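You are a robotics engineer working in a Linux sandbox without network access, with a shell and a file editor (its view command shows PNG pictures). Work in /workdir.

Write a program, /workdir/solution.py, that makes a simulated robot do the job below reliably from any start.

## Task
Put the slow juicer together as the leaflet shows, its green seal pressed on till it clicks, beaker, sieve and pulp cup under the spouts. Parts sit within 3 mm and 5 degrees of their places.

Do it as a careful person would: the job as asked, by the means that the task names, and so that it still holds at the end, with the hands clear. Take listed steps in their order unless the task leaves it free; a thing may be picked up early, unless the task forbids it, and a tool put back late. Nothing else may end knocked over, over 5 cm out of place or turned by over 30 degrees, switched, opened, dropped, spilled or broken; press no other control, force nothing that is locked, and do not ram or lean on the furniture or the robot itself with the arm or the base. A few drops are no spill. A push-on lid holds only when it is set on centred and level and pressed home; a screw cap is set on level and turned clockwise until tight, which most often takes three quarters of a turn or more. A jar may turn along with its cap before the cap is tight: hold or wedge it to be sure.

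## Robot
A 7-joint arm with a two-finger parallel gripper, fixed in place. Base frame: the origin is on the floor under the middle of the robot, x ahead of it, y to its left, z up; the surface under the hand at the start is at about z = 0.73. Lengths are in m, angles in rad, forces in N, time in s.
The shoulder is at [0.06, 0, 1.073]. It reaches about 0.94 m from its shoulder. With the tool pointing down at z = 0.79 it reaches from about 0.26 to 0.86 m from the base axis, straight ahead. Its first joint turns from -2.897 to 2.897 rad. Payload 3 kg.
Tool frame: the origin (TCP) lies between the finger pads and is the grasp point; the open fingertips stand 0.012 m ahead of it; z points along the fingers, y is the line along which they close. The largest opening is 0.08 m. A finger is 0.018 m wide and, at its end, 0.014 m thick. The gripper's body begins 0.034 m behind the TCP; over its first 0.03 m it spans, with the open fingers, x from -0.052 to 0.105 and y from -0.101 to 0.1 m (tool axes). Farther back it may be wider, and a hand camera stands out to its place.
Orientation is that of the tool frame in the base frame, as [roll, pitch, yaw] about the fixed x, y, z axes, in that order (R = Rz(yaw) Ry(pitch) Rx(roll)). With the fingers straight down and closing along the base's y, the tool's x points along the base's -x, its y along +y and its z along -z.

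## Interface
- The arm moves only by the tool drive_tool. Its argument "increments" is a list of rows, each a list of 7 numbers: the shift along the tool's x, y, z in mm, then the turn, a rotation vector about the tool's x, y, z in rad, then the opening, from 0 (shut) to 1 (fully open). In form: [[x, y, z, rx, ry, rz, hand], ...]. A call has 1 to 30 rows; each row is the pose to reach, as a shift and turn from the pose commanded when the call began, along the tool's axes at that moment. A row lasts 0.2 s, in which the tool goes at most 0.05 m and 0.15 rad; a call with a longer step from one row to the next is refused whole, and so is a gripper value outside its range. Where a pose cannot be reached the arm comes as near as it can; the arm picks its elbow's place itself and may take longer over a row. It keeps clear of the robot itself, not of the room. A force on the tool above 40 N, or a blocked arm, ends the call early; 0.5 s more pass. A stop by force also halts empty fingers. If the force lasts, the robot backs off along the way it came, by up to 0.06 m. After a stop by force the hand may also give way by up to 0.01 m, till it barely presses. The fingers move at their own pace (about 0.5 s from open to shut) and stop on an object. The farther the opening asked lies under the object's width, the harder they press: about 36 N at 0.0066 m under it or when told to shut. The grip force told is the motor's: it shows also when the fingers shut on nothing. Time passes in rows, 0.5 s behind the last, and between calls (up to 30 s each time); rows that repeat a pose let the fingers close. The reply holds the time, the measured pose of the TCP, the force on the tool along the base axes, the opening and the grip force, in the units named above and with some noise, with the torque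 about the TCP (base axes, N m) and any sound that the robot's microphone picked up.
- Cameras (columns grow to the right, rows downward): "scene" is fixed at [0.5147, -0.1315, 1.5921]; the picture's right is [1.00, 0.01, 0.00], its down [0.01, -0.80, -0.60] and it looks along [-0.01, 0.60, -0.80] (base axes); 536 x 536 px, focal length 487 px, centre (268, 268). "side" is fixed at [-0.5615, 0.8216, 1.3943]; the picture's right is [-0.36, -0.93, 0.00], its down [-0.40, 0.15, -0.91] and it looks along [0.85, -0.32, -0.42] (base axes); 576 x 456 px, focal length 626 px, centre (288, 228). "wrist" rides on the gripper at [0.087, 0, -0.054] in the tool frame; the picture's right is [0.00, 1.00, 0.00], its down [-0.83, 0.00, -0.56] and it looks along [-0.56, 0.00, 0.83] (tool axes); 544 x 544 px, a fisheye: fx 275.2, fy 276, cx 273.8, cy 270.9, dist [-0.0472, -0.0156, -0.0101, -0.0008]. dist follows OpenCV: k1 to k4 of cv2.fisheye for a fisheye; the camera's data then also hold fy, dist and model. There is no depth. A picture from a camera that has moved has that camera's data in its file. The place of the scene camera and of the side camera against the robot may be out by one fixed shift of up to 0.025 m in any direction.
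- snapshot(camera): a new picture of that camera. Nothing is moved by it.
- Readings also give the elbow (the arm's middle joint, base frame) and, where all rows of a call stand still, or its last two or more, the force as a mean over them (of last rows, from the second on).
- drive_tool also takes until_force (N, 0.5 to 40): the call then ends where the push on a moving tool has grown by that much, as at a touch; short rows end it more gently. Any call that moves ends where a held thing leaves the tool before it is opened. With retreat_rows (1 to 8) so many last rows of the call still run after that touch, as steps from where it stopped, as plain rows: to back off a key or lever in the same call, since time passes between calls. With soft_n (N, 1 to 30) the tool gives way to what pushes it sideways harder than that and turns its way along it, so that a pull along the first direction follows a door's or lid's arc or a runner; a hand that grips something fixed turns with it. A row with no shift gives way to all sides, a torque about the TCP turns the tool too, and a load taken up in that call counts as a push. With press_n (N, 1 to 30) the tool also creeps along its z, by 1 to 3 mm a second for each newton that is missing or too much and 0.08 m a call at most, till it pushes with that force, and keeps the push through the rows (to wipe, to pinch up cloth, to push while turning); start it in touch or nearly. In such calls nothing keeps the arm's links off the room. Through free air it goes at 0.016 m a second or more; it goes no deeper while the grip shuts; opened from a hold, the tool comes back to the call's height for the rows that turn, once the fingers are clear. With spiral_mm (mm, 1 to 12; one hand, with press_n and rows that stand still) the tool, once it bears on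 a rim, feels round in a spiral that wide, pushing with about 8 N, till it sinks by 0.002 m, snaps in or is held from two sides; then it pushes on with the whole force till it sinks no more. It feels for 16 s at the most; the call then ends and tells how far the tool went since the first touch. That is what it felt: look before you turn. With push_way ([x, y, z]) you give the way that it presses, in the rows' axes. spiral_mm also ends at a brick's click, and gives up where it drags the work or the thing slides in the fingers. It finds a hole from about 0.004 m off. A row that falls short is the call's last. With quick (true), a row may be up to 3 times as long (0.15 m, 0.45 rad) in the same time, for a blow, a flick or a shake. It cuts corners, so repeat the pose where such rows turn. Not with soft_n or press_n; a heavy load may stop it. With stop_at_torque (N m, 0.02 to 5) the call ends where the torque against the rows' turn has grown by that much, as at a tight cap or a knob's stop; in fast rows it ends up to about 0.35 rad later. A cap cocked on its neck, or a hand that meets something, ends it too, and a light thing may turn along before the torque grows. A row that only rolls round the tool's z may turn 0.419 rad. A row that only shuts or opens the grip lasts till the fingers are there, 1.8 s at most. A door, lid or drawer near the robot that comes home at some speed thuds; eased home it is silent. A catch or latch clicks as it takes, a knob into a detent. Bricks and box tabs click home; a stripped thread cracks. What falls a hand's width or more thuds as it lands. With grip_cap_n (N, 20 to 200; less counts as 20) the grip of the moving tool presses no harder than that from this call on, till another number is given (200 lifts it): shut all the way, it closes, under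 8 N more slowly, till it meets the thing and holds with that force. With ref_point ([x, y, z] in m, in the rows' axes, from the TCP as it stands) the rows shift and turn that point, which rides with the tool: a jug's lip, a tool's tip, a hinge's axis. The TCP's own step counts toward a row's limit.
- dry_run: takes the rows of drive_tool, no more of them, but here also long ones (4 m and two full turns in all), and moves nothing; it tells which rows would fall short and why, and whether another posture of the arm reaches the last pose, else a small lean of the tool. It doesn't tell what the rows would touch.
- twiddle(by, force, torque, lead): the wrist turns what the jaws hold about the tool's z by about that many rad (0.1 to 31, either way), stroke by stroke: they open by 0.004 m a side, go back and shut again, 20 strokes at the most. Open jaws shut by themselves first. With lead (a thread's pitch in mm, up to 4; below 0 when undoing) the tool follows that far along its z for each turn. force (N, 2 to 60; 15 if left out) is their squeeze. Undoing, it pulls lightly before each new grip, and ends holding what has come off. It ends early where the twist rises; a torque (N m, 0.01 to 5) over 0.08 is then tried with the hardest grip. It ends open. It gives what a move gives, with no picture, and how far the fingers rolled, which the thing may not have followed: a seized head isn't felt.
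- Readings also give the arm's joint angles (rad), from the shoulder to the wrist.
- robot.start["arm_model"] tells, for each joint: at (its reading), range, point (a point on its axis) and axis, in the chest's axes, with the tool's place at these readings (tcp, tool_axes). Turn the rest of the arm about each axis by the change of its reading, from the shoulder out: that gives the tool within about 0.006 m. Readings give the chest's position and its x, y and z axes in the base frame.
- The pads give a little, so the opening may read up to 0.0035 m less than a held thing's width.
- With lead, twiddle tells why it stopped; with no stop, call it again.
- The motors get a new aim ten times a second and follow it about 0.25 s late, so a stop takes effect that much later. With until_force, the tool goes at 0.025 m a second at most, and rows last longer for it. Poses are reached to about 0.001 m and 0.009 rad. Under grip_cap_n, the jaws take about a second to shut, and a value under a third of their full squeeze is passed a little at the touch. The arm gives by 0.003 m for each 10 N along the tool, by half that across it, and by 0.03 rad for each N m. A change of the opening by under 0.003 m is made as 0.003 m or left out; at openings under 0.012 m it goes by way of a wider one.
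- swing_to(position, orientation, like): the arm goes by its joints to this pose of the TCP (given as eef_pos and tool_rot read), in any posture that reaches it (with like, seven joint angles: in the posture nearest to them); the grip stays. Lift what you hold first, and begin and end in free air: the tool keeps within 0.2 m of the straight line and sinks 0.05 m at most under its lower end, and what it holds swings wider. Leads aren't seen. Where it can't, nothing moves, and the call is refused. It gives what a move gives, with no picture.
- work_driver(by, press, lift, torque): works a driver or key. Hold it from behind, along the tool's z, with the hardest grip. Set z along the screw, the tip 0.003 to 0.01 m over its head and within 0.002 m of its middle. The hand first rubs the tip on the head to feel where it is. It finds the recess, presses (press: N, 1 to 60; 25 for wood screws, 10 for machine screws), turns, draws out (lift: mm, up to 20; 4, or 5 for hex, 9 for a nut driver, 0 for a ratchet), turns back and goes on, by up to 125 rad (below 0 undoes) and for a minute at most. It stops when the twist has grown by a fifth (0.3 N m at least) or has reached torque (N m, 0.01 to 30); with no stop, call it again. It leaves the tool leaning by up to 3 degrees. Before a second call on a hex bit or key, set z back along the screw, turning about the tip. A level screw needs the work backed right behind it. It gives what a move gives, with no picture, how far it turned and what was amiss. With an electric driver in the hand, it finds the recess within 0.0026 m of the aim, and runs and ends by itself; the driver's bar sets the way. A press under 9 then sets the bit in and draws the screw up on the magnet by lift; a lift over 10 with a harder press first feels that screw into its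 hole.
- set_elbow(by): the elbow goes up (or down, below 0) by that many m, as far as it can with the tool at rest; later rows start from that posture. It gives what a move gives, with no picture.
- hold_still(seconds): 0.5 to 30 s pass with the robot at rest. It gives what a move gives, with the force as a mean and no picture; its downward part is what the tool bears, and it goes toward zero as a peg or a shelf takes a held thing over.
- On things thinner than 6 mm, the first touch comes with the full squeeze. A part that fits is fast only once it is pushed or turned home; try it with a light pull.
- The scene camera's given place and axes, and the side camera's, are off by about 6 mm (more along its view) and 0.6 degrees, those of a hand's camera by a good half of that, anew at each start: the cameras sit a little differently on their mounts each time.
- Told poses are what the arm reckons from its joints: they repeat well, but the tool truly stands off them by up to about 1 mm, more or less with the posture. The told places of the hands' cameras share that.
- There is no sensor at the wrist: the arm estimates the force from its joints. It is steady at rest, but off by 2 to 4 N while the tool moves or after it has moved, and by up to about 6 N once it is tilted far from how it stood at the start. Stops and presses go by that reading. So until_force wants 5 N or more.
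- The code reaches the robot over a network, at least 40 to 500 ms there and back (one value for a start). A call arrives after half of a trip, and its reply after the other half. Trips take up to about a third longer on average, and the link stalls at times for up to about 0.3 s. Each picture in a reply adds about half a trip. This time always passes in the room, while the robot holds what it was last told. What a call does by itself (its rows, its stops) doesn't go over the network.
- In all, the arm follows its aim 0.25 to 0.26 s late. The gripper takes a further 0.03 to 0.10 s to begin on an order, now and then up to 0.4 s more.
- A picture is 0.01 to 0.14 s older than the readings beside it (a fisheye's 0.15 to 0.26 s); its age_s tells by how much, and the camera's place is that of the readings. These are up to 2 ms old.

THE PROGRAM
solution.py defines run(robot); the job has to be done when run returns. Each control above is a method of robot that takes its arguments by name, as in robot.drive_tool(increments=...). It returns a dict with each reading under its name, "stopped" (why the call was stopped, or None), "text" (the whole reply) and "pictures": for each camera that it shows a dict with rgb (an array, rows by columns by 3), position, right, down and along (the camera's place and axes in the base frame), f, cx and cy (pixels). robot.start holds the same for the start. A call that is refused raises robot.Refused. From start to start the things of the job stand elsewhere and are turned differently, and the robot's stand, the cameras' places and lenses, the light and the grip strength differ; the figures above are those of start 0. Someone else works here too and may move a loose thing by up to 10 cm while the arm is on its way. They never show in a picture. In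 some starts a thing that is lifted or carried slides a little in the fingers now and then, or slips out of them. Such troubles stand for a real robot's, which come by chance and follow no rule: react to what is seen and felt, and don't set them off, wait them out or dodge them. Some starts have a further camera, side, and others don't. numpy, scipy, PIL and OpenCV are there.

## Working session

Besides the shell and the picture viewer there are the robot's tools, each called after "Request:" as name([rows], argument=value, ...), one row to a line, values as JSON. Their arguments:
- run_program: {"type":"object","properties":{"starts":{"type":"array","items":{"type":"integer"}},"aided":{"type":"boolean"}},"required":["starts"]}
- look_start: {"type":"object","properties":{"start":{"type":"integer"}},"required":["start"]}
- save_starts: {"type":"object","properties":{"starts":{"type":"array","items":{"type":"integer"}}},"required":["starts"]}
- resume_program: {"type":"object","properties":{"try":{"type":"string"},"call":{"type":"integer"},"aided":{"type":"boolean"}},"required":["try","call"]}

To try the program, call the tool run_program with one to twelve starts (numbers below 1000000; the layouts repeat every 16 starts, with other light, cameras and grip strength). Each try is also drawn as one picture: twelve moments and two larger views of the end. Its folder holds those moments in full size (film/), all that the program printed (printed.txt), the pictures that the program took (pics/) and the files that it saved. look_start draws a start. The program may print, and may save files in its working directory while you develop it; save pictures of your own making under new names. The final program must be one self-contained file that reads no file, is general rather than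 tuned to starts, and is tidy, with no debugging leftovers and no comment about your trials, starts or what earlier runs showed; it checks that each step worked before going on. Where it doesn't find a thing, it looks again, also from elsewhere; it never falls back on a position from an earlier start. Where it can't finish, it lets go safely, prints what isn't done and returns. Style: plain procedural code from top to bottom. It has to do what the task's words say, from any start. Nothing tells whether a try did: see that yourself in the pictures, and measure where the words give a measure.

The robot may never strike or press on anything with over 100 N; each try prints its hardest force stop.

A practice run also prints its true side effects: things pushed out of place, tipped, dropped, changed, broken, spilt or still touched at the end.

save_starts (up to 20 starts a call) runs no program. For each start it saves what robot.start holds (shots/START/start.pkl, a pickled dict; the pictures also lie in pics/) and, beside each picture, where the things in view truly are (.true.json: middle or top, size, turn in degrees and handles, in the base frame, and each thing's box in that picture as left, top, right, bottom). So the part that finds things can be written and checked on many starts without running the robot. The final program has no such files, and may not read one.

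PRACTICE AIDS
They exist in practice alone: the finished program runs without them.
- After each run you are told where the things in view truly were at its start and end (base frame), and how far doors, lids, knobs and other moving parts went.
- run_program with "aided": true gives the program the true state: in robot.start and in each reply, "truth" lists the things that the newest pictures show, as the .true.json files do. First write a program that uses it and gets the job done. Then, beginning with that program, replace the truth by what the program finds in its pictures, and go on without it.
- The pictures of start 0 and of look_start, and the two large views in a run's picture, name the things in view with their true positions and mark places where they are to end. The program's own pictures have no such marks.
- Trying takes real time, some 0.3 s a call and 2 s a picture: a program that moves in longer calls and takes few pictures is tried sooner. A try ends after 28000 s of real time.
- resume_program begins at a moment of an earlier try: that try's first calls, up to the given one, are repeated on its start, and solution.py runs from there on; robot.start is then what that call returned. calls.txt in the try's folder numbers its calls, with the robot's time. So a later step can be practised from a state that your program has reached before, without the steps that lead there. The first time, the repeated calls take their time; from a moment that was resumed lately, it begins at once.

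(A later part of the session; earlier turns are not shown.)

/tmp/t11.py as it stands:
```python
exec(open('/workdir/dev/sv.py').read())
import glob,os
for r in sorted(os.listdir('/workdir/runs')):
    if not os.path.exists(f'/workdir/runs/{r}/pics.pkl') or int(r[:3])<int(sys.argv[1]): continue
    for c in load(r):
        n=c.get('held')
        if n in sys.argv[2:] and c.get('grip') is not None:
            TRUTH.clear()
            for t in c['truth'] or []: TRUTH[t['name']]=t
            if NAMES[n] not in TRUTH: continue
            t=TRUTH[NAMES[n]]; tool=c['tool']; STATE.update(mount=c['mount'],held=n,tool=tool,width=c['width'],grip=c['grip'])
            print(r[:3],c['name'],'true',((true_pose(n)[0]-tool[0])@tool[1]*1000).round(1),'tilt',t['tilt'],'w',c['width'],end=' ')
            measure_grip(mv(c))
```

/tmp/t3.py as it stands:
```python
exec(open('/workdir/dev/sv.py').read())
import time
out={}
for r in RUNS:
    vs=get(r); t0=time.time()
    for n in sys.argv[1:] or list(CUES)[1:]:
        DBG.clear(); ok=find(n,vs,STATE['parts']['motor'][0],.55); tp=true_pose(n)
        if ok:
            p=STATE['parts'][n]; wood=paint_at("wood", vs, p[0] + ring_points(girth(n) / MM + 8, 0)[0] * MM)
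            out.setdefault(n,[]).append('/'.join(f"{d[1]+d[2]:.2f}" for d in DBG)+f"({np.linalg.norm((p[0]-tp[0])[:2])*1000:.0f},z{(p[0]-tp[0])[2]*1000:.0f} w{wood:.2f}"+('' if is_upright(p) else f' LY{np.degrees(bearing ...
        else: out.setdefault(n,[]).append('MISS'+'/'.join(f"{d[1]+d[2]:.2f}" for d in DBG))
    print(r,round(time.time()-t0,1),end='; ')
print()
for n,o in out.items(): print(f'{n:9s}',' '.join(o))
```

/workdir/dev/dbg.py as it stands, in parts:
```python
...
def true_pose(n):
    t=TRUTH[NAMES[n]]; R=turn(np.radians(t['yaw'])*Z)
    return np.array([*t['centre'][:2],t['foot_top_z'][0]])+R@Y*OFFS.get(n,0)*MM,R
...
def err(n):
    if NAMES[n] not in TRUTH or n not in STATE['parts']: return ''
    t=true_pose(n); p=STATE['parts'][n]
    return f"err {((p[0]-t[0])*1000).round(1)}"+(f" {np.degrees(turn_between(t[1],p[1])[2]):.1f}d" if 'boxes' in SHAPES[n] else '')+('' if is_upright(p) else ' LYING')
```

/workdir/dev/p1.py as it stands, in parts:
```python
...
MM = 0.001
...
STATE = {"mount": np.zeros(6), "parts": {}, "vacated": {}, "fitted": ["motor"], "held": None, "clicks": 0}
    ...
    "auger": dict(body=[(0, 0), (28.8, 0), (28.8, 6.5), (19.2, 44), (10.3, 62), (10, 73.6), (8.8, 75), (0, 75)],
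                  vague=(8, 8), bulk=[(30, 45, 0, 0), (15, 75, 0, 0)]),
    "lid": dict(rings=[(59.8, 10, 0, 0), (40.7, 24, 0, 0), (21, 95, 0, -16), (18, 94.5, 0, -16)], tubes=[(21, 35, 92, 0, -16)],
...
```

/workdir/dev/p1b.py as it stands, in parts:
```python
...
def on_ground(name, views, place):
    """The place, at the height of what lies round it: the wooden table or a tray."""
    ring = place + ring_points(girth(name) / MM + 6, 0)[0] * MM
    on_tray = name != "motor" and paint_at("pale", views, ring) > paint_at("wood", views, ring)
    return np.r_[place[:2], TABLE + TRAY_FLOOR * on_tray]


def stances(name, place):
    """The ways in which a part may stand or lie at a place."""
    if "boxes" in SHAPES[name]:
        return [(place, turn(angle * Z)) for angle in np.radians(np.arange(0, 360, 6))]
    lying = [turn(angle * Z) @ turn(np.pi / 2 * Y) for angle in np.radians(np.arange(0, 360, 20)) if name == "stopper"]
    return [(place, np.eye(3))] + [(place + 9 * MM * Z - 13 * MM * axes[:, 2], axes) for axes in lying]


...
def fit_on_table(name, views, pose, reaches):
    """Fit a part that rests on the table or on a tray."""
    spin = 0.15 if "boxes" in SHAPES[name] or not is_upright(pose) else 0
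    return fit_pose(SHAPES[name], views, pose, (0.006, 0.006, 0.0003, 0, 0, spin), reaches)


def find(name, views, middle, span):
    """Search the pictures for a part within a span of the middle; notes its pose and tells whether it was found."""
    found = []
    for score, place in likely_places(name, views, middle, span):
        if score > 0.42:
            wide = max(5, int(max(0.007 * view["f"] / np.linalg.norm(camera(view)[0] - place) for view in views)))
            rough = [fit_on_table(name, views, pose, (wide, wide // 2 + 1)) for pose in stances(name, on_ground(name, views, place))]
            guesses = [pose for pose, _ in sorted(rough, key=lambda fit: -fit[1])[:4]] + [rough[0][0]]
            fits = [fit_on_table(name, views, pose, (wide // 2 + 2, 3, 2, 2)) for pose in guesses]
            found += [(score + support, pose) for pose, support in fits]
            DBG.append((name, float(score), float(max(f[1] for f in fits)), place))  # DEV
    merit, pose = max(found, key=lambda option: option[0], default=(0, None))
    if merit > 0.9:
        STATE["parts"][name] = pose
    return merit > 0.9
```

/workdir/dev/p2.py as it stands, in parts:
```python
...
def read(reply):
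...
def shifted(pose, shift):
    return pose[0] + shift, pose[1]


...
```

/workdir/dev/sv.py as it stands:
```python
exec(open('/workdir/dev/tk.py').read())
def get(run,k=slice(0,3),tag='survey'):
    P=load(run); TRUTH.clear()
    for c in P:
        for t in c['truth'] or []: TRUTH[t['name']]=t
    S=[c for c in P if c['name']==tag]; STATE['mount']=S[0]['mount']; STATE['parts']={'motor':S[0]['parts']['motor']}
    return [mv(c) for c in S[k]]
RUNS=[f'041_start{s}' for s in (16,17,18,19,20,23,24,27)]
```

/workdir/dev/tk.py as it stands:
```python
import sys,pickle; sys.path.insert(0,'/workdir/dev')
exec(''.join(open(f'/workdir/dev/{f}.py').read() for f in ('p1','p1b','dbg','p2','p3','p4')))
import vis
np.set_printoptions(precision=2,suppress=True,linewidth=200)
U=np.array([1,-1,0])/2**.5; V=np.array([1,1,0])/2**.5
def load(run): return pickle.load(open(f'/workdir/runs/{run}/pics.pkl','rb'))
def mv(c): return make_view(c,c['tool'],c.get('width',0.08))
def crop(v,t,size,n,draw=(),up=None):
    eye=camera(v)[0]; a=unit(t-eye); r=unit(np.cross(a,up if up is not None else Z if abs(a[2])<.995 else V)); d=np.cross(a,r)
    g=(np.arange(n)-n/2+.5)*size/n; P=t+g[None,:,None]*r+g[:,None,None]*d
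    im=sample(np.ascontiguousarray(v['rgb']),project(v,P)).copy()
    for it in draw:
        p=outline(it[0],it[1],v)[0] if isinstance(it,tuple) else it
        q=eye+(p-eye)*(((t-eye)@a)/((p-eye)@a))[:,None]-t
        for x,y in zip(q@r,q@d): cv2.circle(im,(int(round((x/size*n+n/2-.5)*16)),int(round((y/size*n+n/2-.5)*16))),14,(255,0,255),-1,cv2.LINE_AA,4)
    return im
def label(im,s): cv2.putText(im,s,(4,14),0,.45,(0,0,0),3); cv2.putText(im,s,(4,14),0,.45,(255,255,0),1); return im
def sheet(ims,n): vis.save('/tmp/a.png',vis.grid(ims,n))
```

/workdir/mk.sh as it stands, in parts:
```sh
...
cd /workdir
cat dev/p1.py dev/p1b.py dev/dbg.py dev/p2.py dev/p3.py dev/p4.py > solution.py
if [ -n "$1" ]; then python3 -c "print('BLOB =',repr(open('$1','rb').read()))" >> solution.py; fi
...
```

View /tmp/a.png

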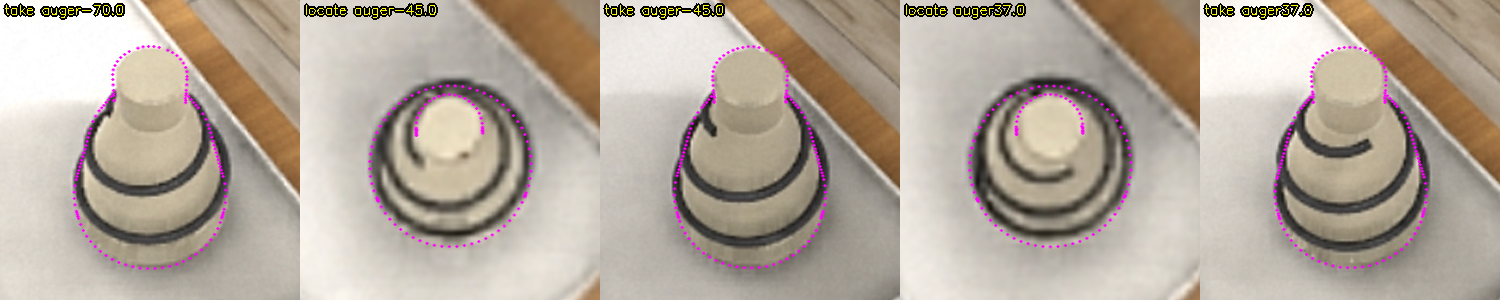

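```bash
cd /workdir; python3 - <<'E'
def sub(f,a,b,n=1):
    s=open(f).read(); assert s.count(a)>=1,(f,a); open(f,'w').write(s.replace(a,b,n))
sub('dev/p1.py','vague=(8, 8), bulk','rings=[(9.7, 74.5, 0, 0)], vague=(8, 61), bulk')
sub('dev/p1b.py','''            rough = [fit_on_table(name, views, pose, (wide, wide // 2 + 1)) for pose in stances(name, on_ground(name, views, place))]
            guesses = [pose for pose, _ in sorted(rough, key=lambda fit: -fit[1])[:4]] + [rough[0][0]]
''','''            guesses = stances(name, on_ground(name, views, place))
            rough = [fit_on_table(name, views, pose, (wide, wide // 2 + 1)) for pose in guesses]
            guesses = [guesses[0], rough[0][0]] + [pose for pose, _ in sorted(rough[1:], key=lambda fit: -fit[1])[:4]]
''')
E
cat > /tmp/t15.py <<'E'
exec(open('/workdir/dev/sv.py').read())
import os
for r in sorted(os.listdir('/workdir/runs')):
    if not os.path.exists(f'/workdir/runs/{r}/pics.pkl') or int(r[:3])<40: continue
    for c in load(r):
        if c['name'] in('take auger','locate auger') and 'auger' in c['parts']:
            TRUTH.clear()
            for t in c['truth'] or []: TRUTH[t['name']]=t
            STATE.update(mount=c['mount'],held=None,tool=c['tool'],parts=dict(c['parts'])); DBG.clear()
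            v=mv(c); find('auger',[v],c['parts']['auger'][0],.03); print(r[:3],c['name'],err('auger'),[(round(d[1],2),round(d[2],2)) for d in DBG], 'cue', ((DBG[0][3]-true_pose('auger')[0])*1000).round(1))
            tp=true_pose('auger'); x=-c['tool'][1][:,0]
            print('    ',[(d,round(float((f[0][0]-tp[0])@x*1000),1),round(float(f[1]),2)) for d in (-4,-2,0,2,4,6,8) for f in [fit_on_table('auger',[v],shifted(tp,d*MM*x),(5,3,2,2))]])
E
python3 /tmp/t15.py; python3 /tmp/t3.py auger;  python3 /tmp/t11.py 40 auger
```

```text
040 take auger err [ 8.4  3.5 -0.1] [(0.6, 0.33)] cue [ 4.   1.4 -2. ]
     [(-4, -1.0, 0.58), (-2, -0.9, 0.59), (0, -0.9, 0.6), (2, 1.5, 0.44), (4, 1.6, 0.43), (6, 8.9, 0.34), (8, 9.0, 0.33)]
047 locate auger err [ 1.6 -0.1 -0. ] [(0.8, 0.76)] cue [ 0.6  0.6 -2. ]
     [(-4, 0.2, 0.67), (-2, 0.6, 0.69), (0, 1.3, 0.75), (2, 2.0, 0.75), (4, 2.4, 0.75), (6, 3.0, 0.68), (8, 6.0, 0.56)]
047 take auger err [-1.1 -0.3 -0.1] [(0.6, 0.53)] cue [ 1.9 -0.1 -2. ]
     [(-4, -1.3, 0.54), (-2, -1.2, 0.53), (0, -1.2, 0.53), (2, -1.1, 0.5), (4, 5.7, 0.24), (6, 7.4, 0.34), (8, 7.5, 0.33)]
047 locate auger err [ 1.6 -0.7 -0. ] [(0.83, 0.78)] cue [-0.8  0.1 -2. ]
     [(-4, 0.8, 0.72), (-2, 1.1, 0.74), (0, 1.4, 0.76), (2, 1.7, 0.77), (4, 1.9, 0.75), (6, 3.1, 0.66), (8, 6.1, 0.5)]
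047 take auger err [-0.6 -0.3 -0.2] [(0.62, 0.52)] cue [ 1.9  1.3 -2. ]
     [(-4, -0.9, 0.48), (-2, -0.9, 0.49), (0, -0.8, 0.5), (2, -0.4, 0.49), (4, 5.8, 0.38), (6, 5.8, 0.36), (8, 7.8, 0.38)]
041_start16 1.7; 041_start17 1.6; 041_start18 1.6; 041_start19 1.6; 041_start20 1.5; 041_start23 1.6; 041_start24 1.6; 041_start27 1.6; 
auger     1.29/0.74/0.66(3,z-0 w0.00) 1.34/0.69/0.78(1,z-0 w-0.00) 1.43/0.89/0.75(3,z-0 w0.00) 1.29/0.73/0.72(3,z-0 w-0.00) 1.35/0.69/0.80(4,z-0 w0.00) 1.44/0.69/0.70(1,z-0 w0.00) 1.32/0.71/0.70(2,z-0 w0.00) 1.35/0.66/0.75(2,z-0 w0.00)
040 put auger true [ 2.  -0.2 72.3] tilt 0 w 0.0195    grip auger [ 2.6 -0.8 73.4] moved [ 1.2 -1.1  0.7] [ 0.4  1.4 -0.2] 0.69
047 see seal true [-0.3 -0.5 72.9] tilt 0 w 0.0195    grip auger [-0.  -1.  74.3] moved [ 0.  -0.9  1.2] [ 0.5  0.5 -0. ] 0.62
047 see seal true [ 0.8 -0.9 73.5] tilt 1 w 0.0189    grip auger [ 1.3 -0.2 73.6] moved [-1.4  0.7  1. ] [-0.1 -1.   0.1] 0.58
047 see seal true [ 0.1  0.  73.2] tilt 1 w 0.0189    grip auger [ 2.2 -0.4 74. ] moved [-1.3 -0.3  0.7] [-0.   0.1 -0. ] 0.68
047 see seal true [ 0.8 -0.6 73.1] tilt 1 w 0.0189    grip auger [ 1.7 -0.2 73.9] moved [-2.4  0.4  0.7] [ 0.  -1.1  0. ] 0.7
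047 put auger true [ 0.2  0.2 73.1] tilt 0 w 0.0195    grip auger [ 0.3 -0.9 74.4] moved [-0.1 -0.9  1.4] [ 0.6  0.7 -0. ] 0.64
```

```bash
cd /workdir; python3 - <<'E'
def sub(f,a,b,n=1):
    s=open(f).read(); assert s.count(a)>=1,(f,a); open(f,'w').write(s.replace(a,b,n))
sub('dev/p1b.py','''            guesses = stances(name, on_ground(name, views, place))
            rough = [fit_on_table(name, views, pose, (wide, wide // 2 + 1)) for pose in guesses]
            guesses = [guesses[0], rough[0][0]] + [pose for pose, _ in sorted(rough[1:], key=lambda fit: -fit[1])[:4]]
''','''            place = on_ground(name, views, place)
            rough = [fit_on_table(name, views, pose, (wide, wide // 2 + 1)) for pose in stances(name, place)]
            guesses = [pose for pose, _ in sorted(rough, key=lambda fit: -fit[1])[:4]] + [rough[0][0]]
            guesses += [(place + 3 * MM * way, guesses[0][1]) for way in (X, -X, Y, -Y)]
''')
E
cat > /tmp/t15.py <<'E'
exec(open('/workdir/dev/sv.py').read())
import os
for r in sorted(os.listdir('/workdir/runs')):
    if not os.path.exists(f'/workdir/runs/{r}/pics.pkl') or int(r[:3])<int(sys.argv[1]): continue
    for c in load(r):
        n=c['name'].split()[-1]
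        if c['name'].startswith('take') and n in c['parts']:
            TRUTH.clear()
            for t in c['truth'] or []: TRUTH[t['name']]=t
            STATE.update(mount=c['mount'],held=None,tool=c['tool'],parts=dict(c['parts'])); DBG.clear()
            v=mv(c); ok=find(n,[v],c['parts'][n][0],.03); print(r[:3],c['name'],ok,err(n),[(round(d[1],2),round(d[2],2)) for d in DBG])
E
python3 /tmp/t15.py 40; python3 /tmp/t3.py | cut -c1-300
```

```text
040 take auger True err [-0.7 -0.8 -0. ] [(0.6, 0.56)]
040 take lid True err [-0.4 -0.6 -0.2] 0.2d [(0.6, 0.66), (0.51, 0.3), (0.43, 0.38)]
040 take pusher True err [-0.2 -1.5 -0. ] [(0.67, 0.65)]
042 take beaker True err [-0.  -0.6 -0.4] [(0.59, 0.76)]
043 take beaker True err [-0.5 -0.9 -0.6] [(0.58, 0.72)]
043 take cup True err [ 0.3 -0.7 -0.5] [(0.81, 0.67)]
043 take sieve True err [ 0.3 -1.  -0.2] [(0.81, 0.87)]
043 take bowl True err [-0.9 -2.1 -0.1] 2.5d [(0.56, 0.54)]
043 take stopper True err [-0.6 -1.3 -0. ] [(0.84, 0.92)]
044 take stopper True err [-0.8 -1.3 -0. ] [(0.84, 0.9)]
044 take seal True err [-0.7 -1.1 -0. ] [(0.84, 0.89)]
047 take seal True err [-1.  -1.  -0.1] [(0.85, 0.89)]
047 take auger True err [-1.2 -0.3 -0. ] [(0.6, 0.51)]
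047 take frame True err [-0.2 -1.2 -0.4] [(0.7, 0.63)]
047 take strainer True err [ 0.4 -1.  -0.2] [(0.79, 0.8)]
047 take auger True err [-0.6 -0.3 -0.2] [(0.62, 0.52)]
047 take lid True err [-0.5 -0.7 -0.5] 0.2d [(0.63, 0.69), (0.51, 0.41), (0.43, 0.38)]
047 take pusher True err [-0.4 -1.6 -0.2] [(0.66, 0.61)]
041_start16 19.1; 041_start17 19.1; 041_start18 19.4; 041_start19 20.0; 041_start20 19.6; 041_start23 18.2; 041_start24 20.3; 041_start27 20.6; 
sieve     1.51(2,z-0 w0.10) 1.63(2,z0 w0.09) 1.75(2,z-0 w0.04) 1.46(5,z0 w0.10) 1.55(4,z0 w0.07) 1.71(1,z-0 w0.07) 1.65(2,z-0 w0.08) 1.67(1,z0 w0.08)
cup       1.39/0.69(3,z-0 w0.00) 1.43/0.85/0.76(1,z-0 w0.00) 1.42/0.76/0.73(2,z-0 w0.00) 1.34/0.80(4,z-0 w0.00) 1.34/0.71/0.82(4,z0 w-0.00) 1.43/0.91(2,z-0 w0.00) 1.39/0.89/0.82(3,z0 w0.00) 1.29/1.02/0.70(2,z-0 w0.00)
strainer  1.56/0.71(1,z-0 w-0.00) 1.68/0.81(1,z0 w-0.00) 1.75/0.74/0.67(1,z-0 w0.00) 1.49/0.75(3,z-0 w0.00) 1.52/0.66/0.72(1,z0 w0.00) 1.76(1,z-0 w-0.00) 1.70/0.73/0.73(1,z-0 w-0.00) 1.69(2,z-0 w0.00)
pusher    1.34(2,z-0 w0.04) 1.44(1,z-0 w-0.00) 1.38(2,z-0 w0.00) 1.29(4,z-0 w0.00) 1.37(4,z-0 w0.00) 1.43(1,z-0 w-0.00) 1.46(1,z-0 w0.00) 1.26(1,z-0 w0.04)
bowl      1.09(2,z0 w-0.00) 1.28(1,z0 w0.00) 1.22(1,z-0 w-0.00) 1.15(1,z-0 w-0.00) 1.12(1,z0 w-0.00) 1.13(1,z-0 w-0.00) 1.21(0,z-0 w-0.00) 1.22(2,z-0 w0.00)
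frame     1.23(2,z0 w0.01) 1.39(1,z0 w0.00) 1.38(2,z0 w0.01) 1.24(3,z0 w0.00) 1.22(1,z-0 w0.01) 1.36(1,z-0 w0.01) 1.37(1,z0 w0.00) 1.33(2,z0 w0.02)
lid       1.00/0.73/0.73(3,z-0 w0.01) 1.27/0.82/0.81(1,z-0 w0.01) 1.28/0.82/0.81(2,z-0 w0.00) 1.08/0.77/0.60(3,z-0 w0.01) 1.17/0.81/0.85(3,z-0 w0.01) 1.22/0.78/0.82(1,z-0 w0.01) 1.25/0.78/0.61(1,z-0 w0.01) 1.25/0.79/0.85(1,z-0 w0.01)
beaker    1.15/0.77/0.83(2,z-0 w-0.00) 1.26(1,z-0 w0.00) 1.24(3,z-0 w-0.00) 1.07(4,z0 w0.00) 1.20/0.79(3,z0 w-0.00) 1.25(1,z-0 w0.00) 1.20(1,z-0 w0.00) 1.25/0.71(0,z0 w-0.00)
auger     1.30/0.74(3,z-0 w0.00) 1.34/0.70/0.74(1,z-0 w-0.00) 1.42(3,z-0 w0.00) 1.29/0.72(3,z-0 w-0.00) 1.37/0.81(4,z0 w0.00) 1.44/0.75(1,z-0 w0.00) 1.33/0.67(2,z-0 w0.00) 1.35(2,z-0 w0.00)
seal      1.30(2,z-0 w0.73) 1.77(1,z0 w0.00) 1.54(2,z-0 w0.73) 1.26(6,z-0 w0.70) 1.37(4,z0 w0.75) 1.52(0,z-0 w0.78) 1.68(2,z-0 w0.01) 1.52(2,z0 w0.79)
stopper   1.32(9,z13 w0.71 LY-132) 1.75(1,z-0 w0.02) 1.60(1,z-0 w0.90) 1.26(2,z-0 w0.02) 1.73(2,z-0 w0.05) 1.54(1,z-0 w0.72) 1.39(2,z-0 w0.91) 1.62(2,z-0 w0.02)
```

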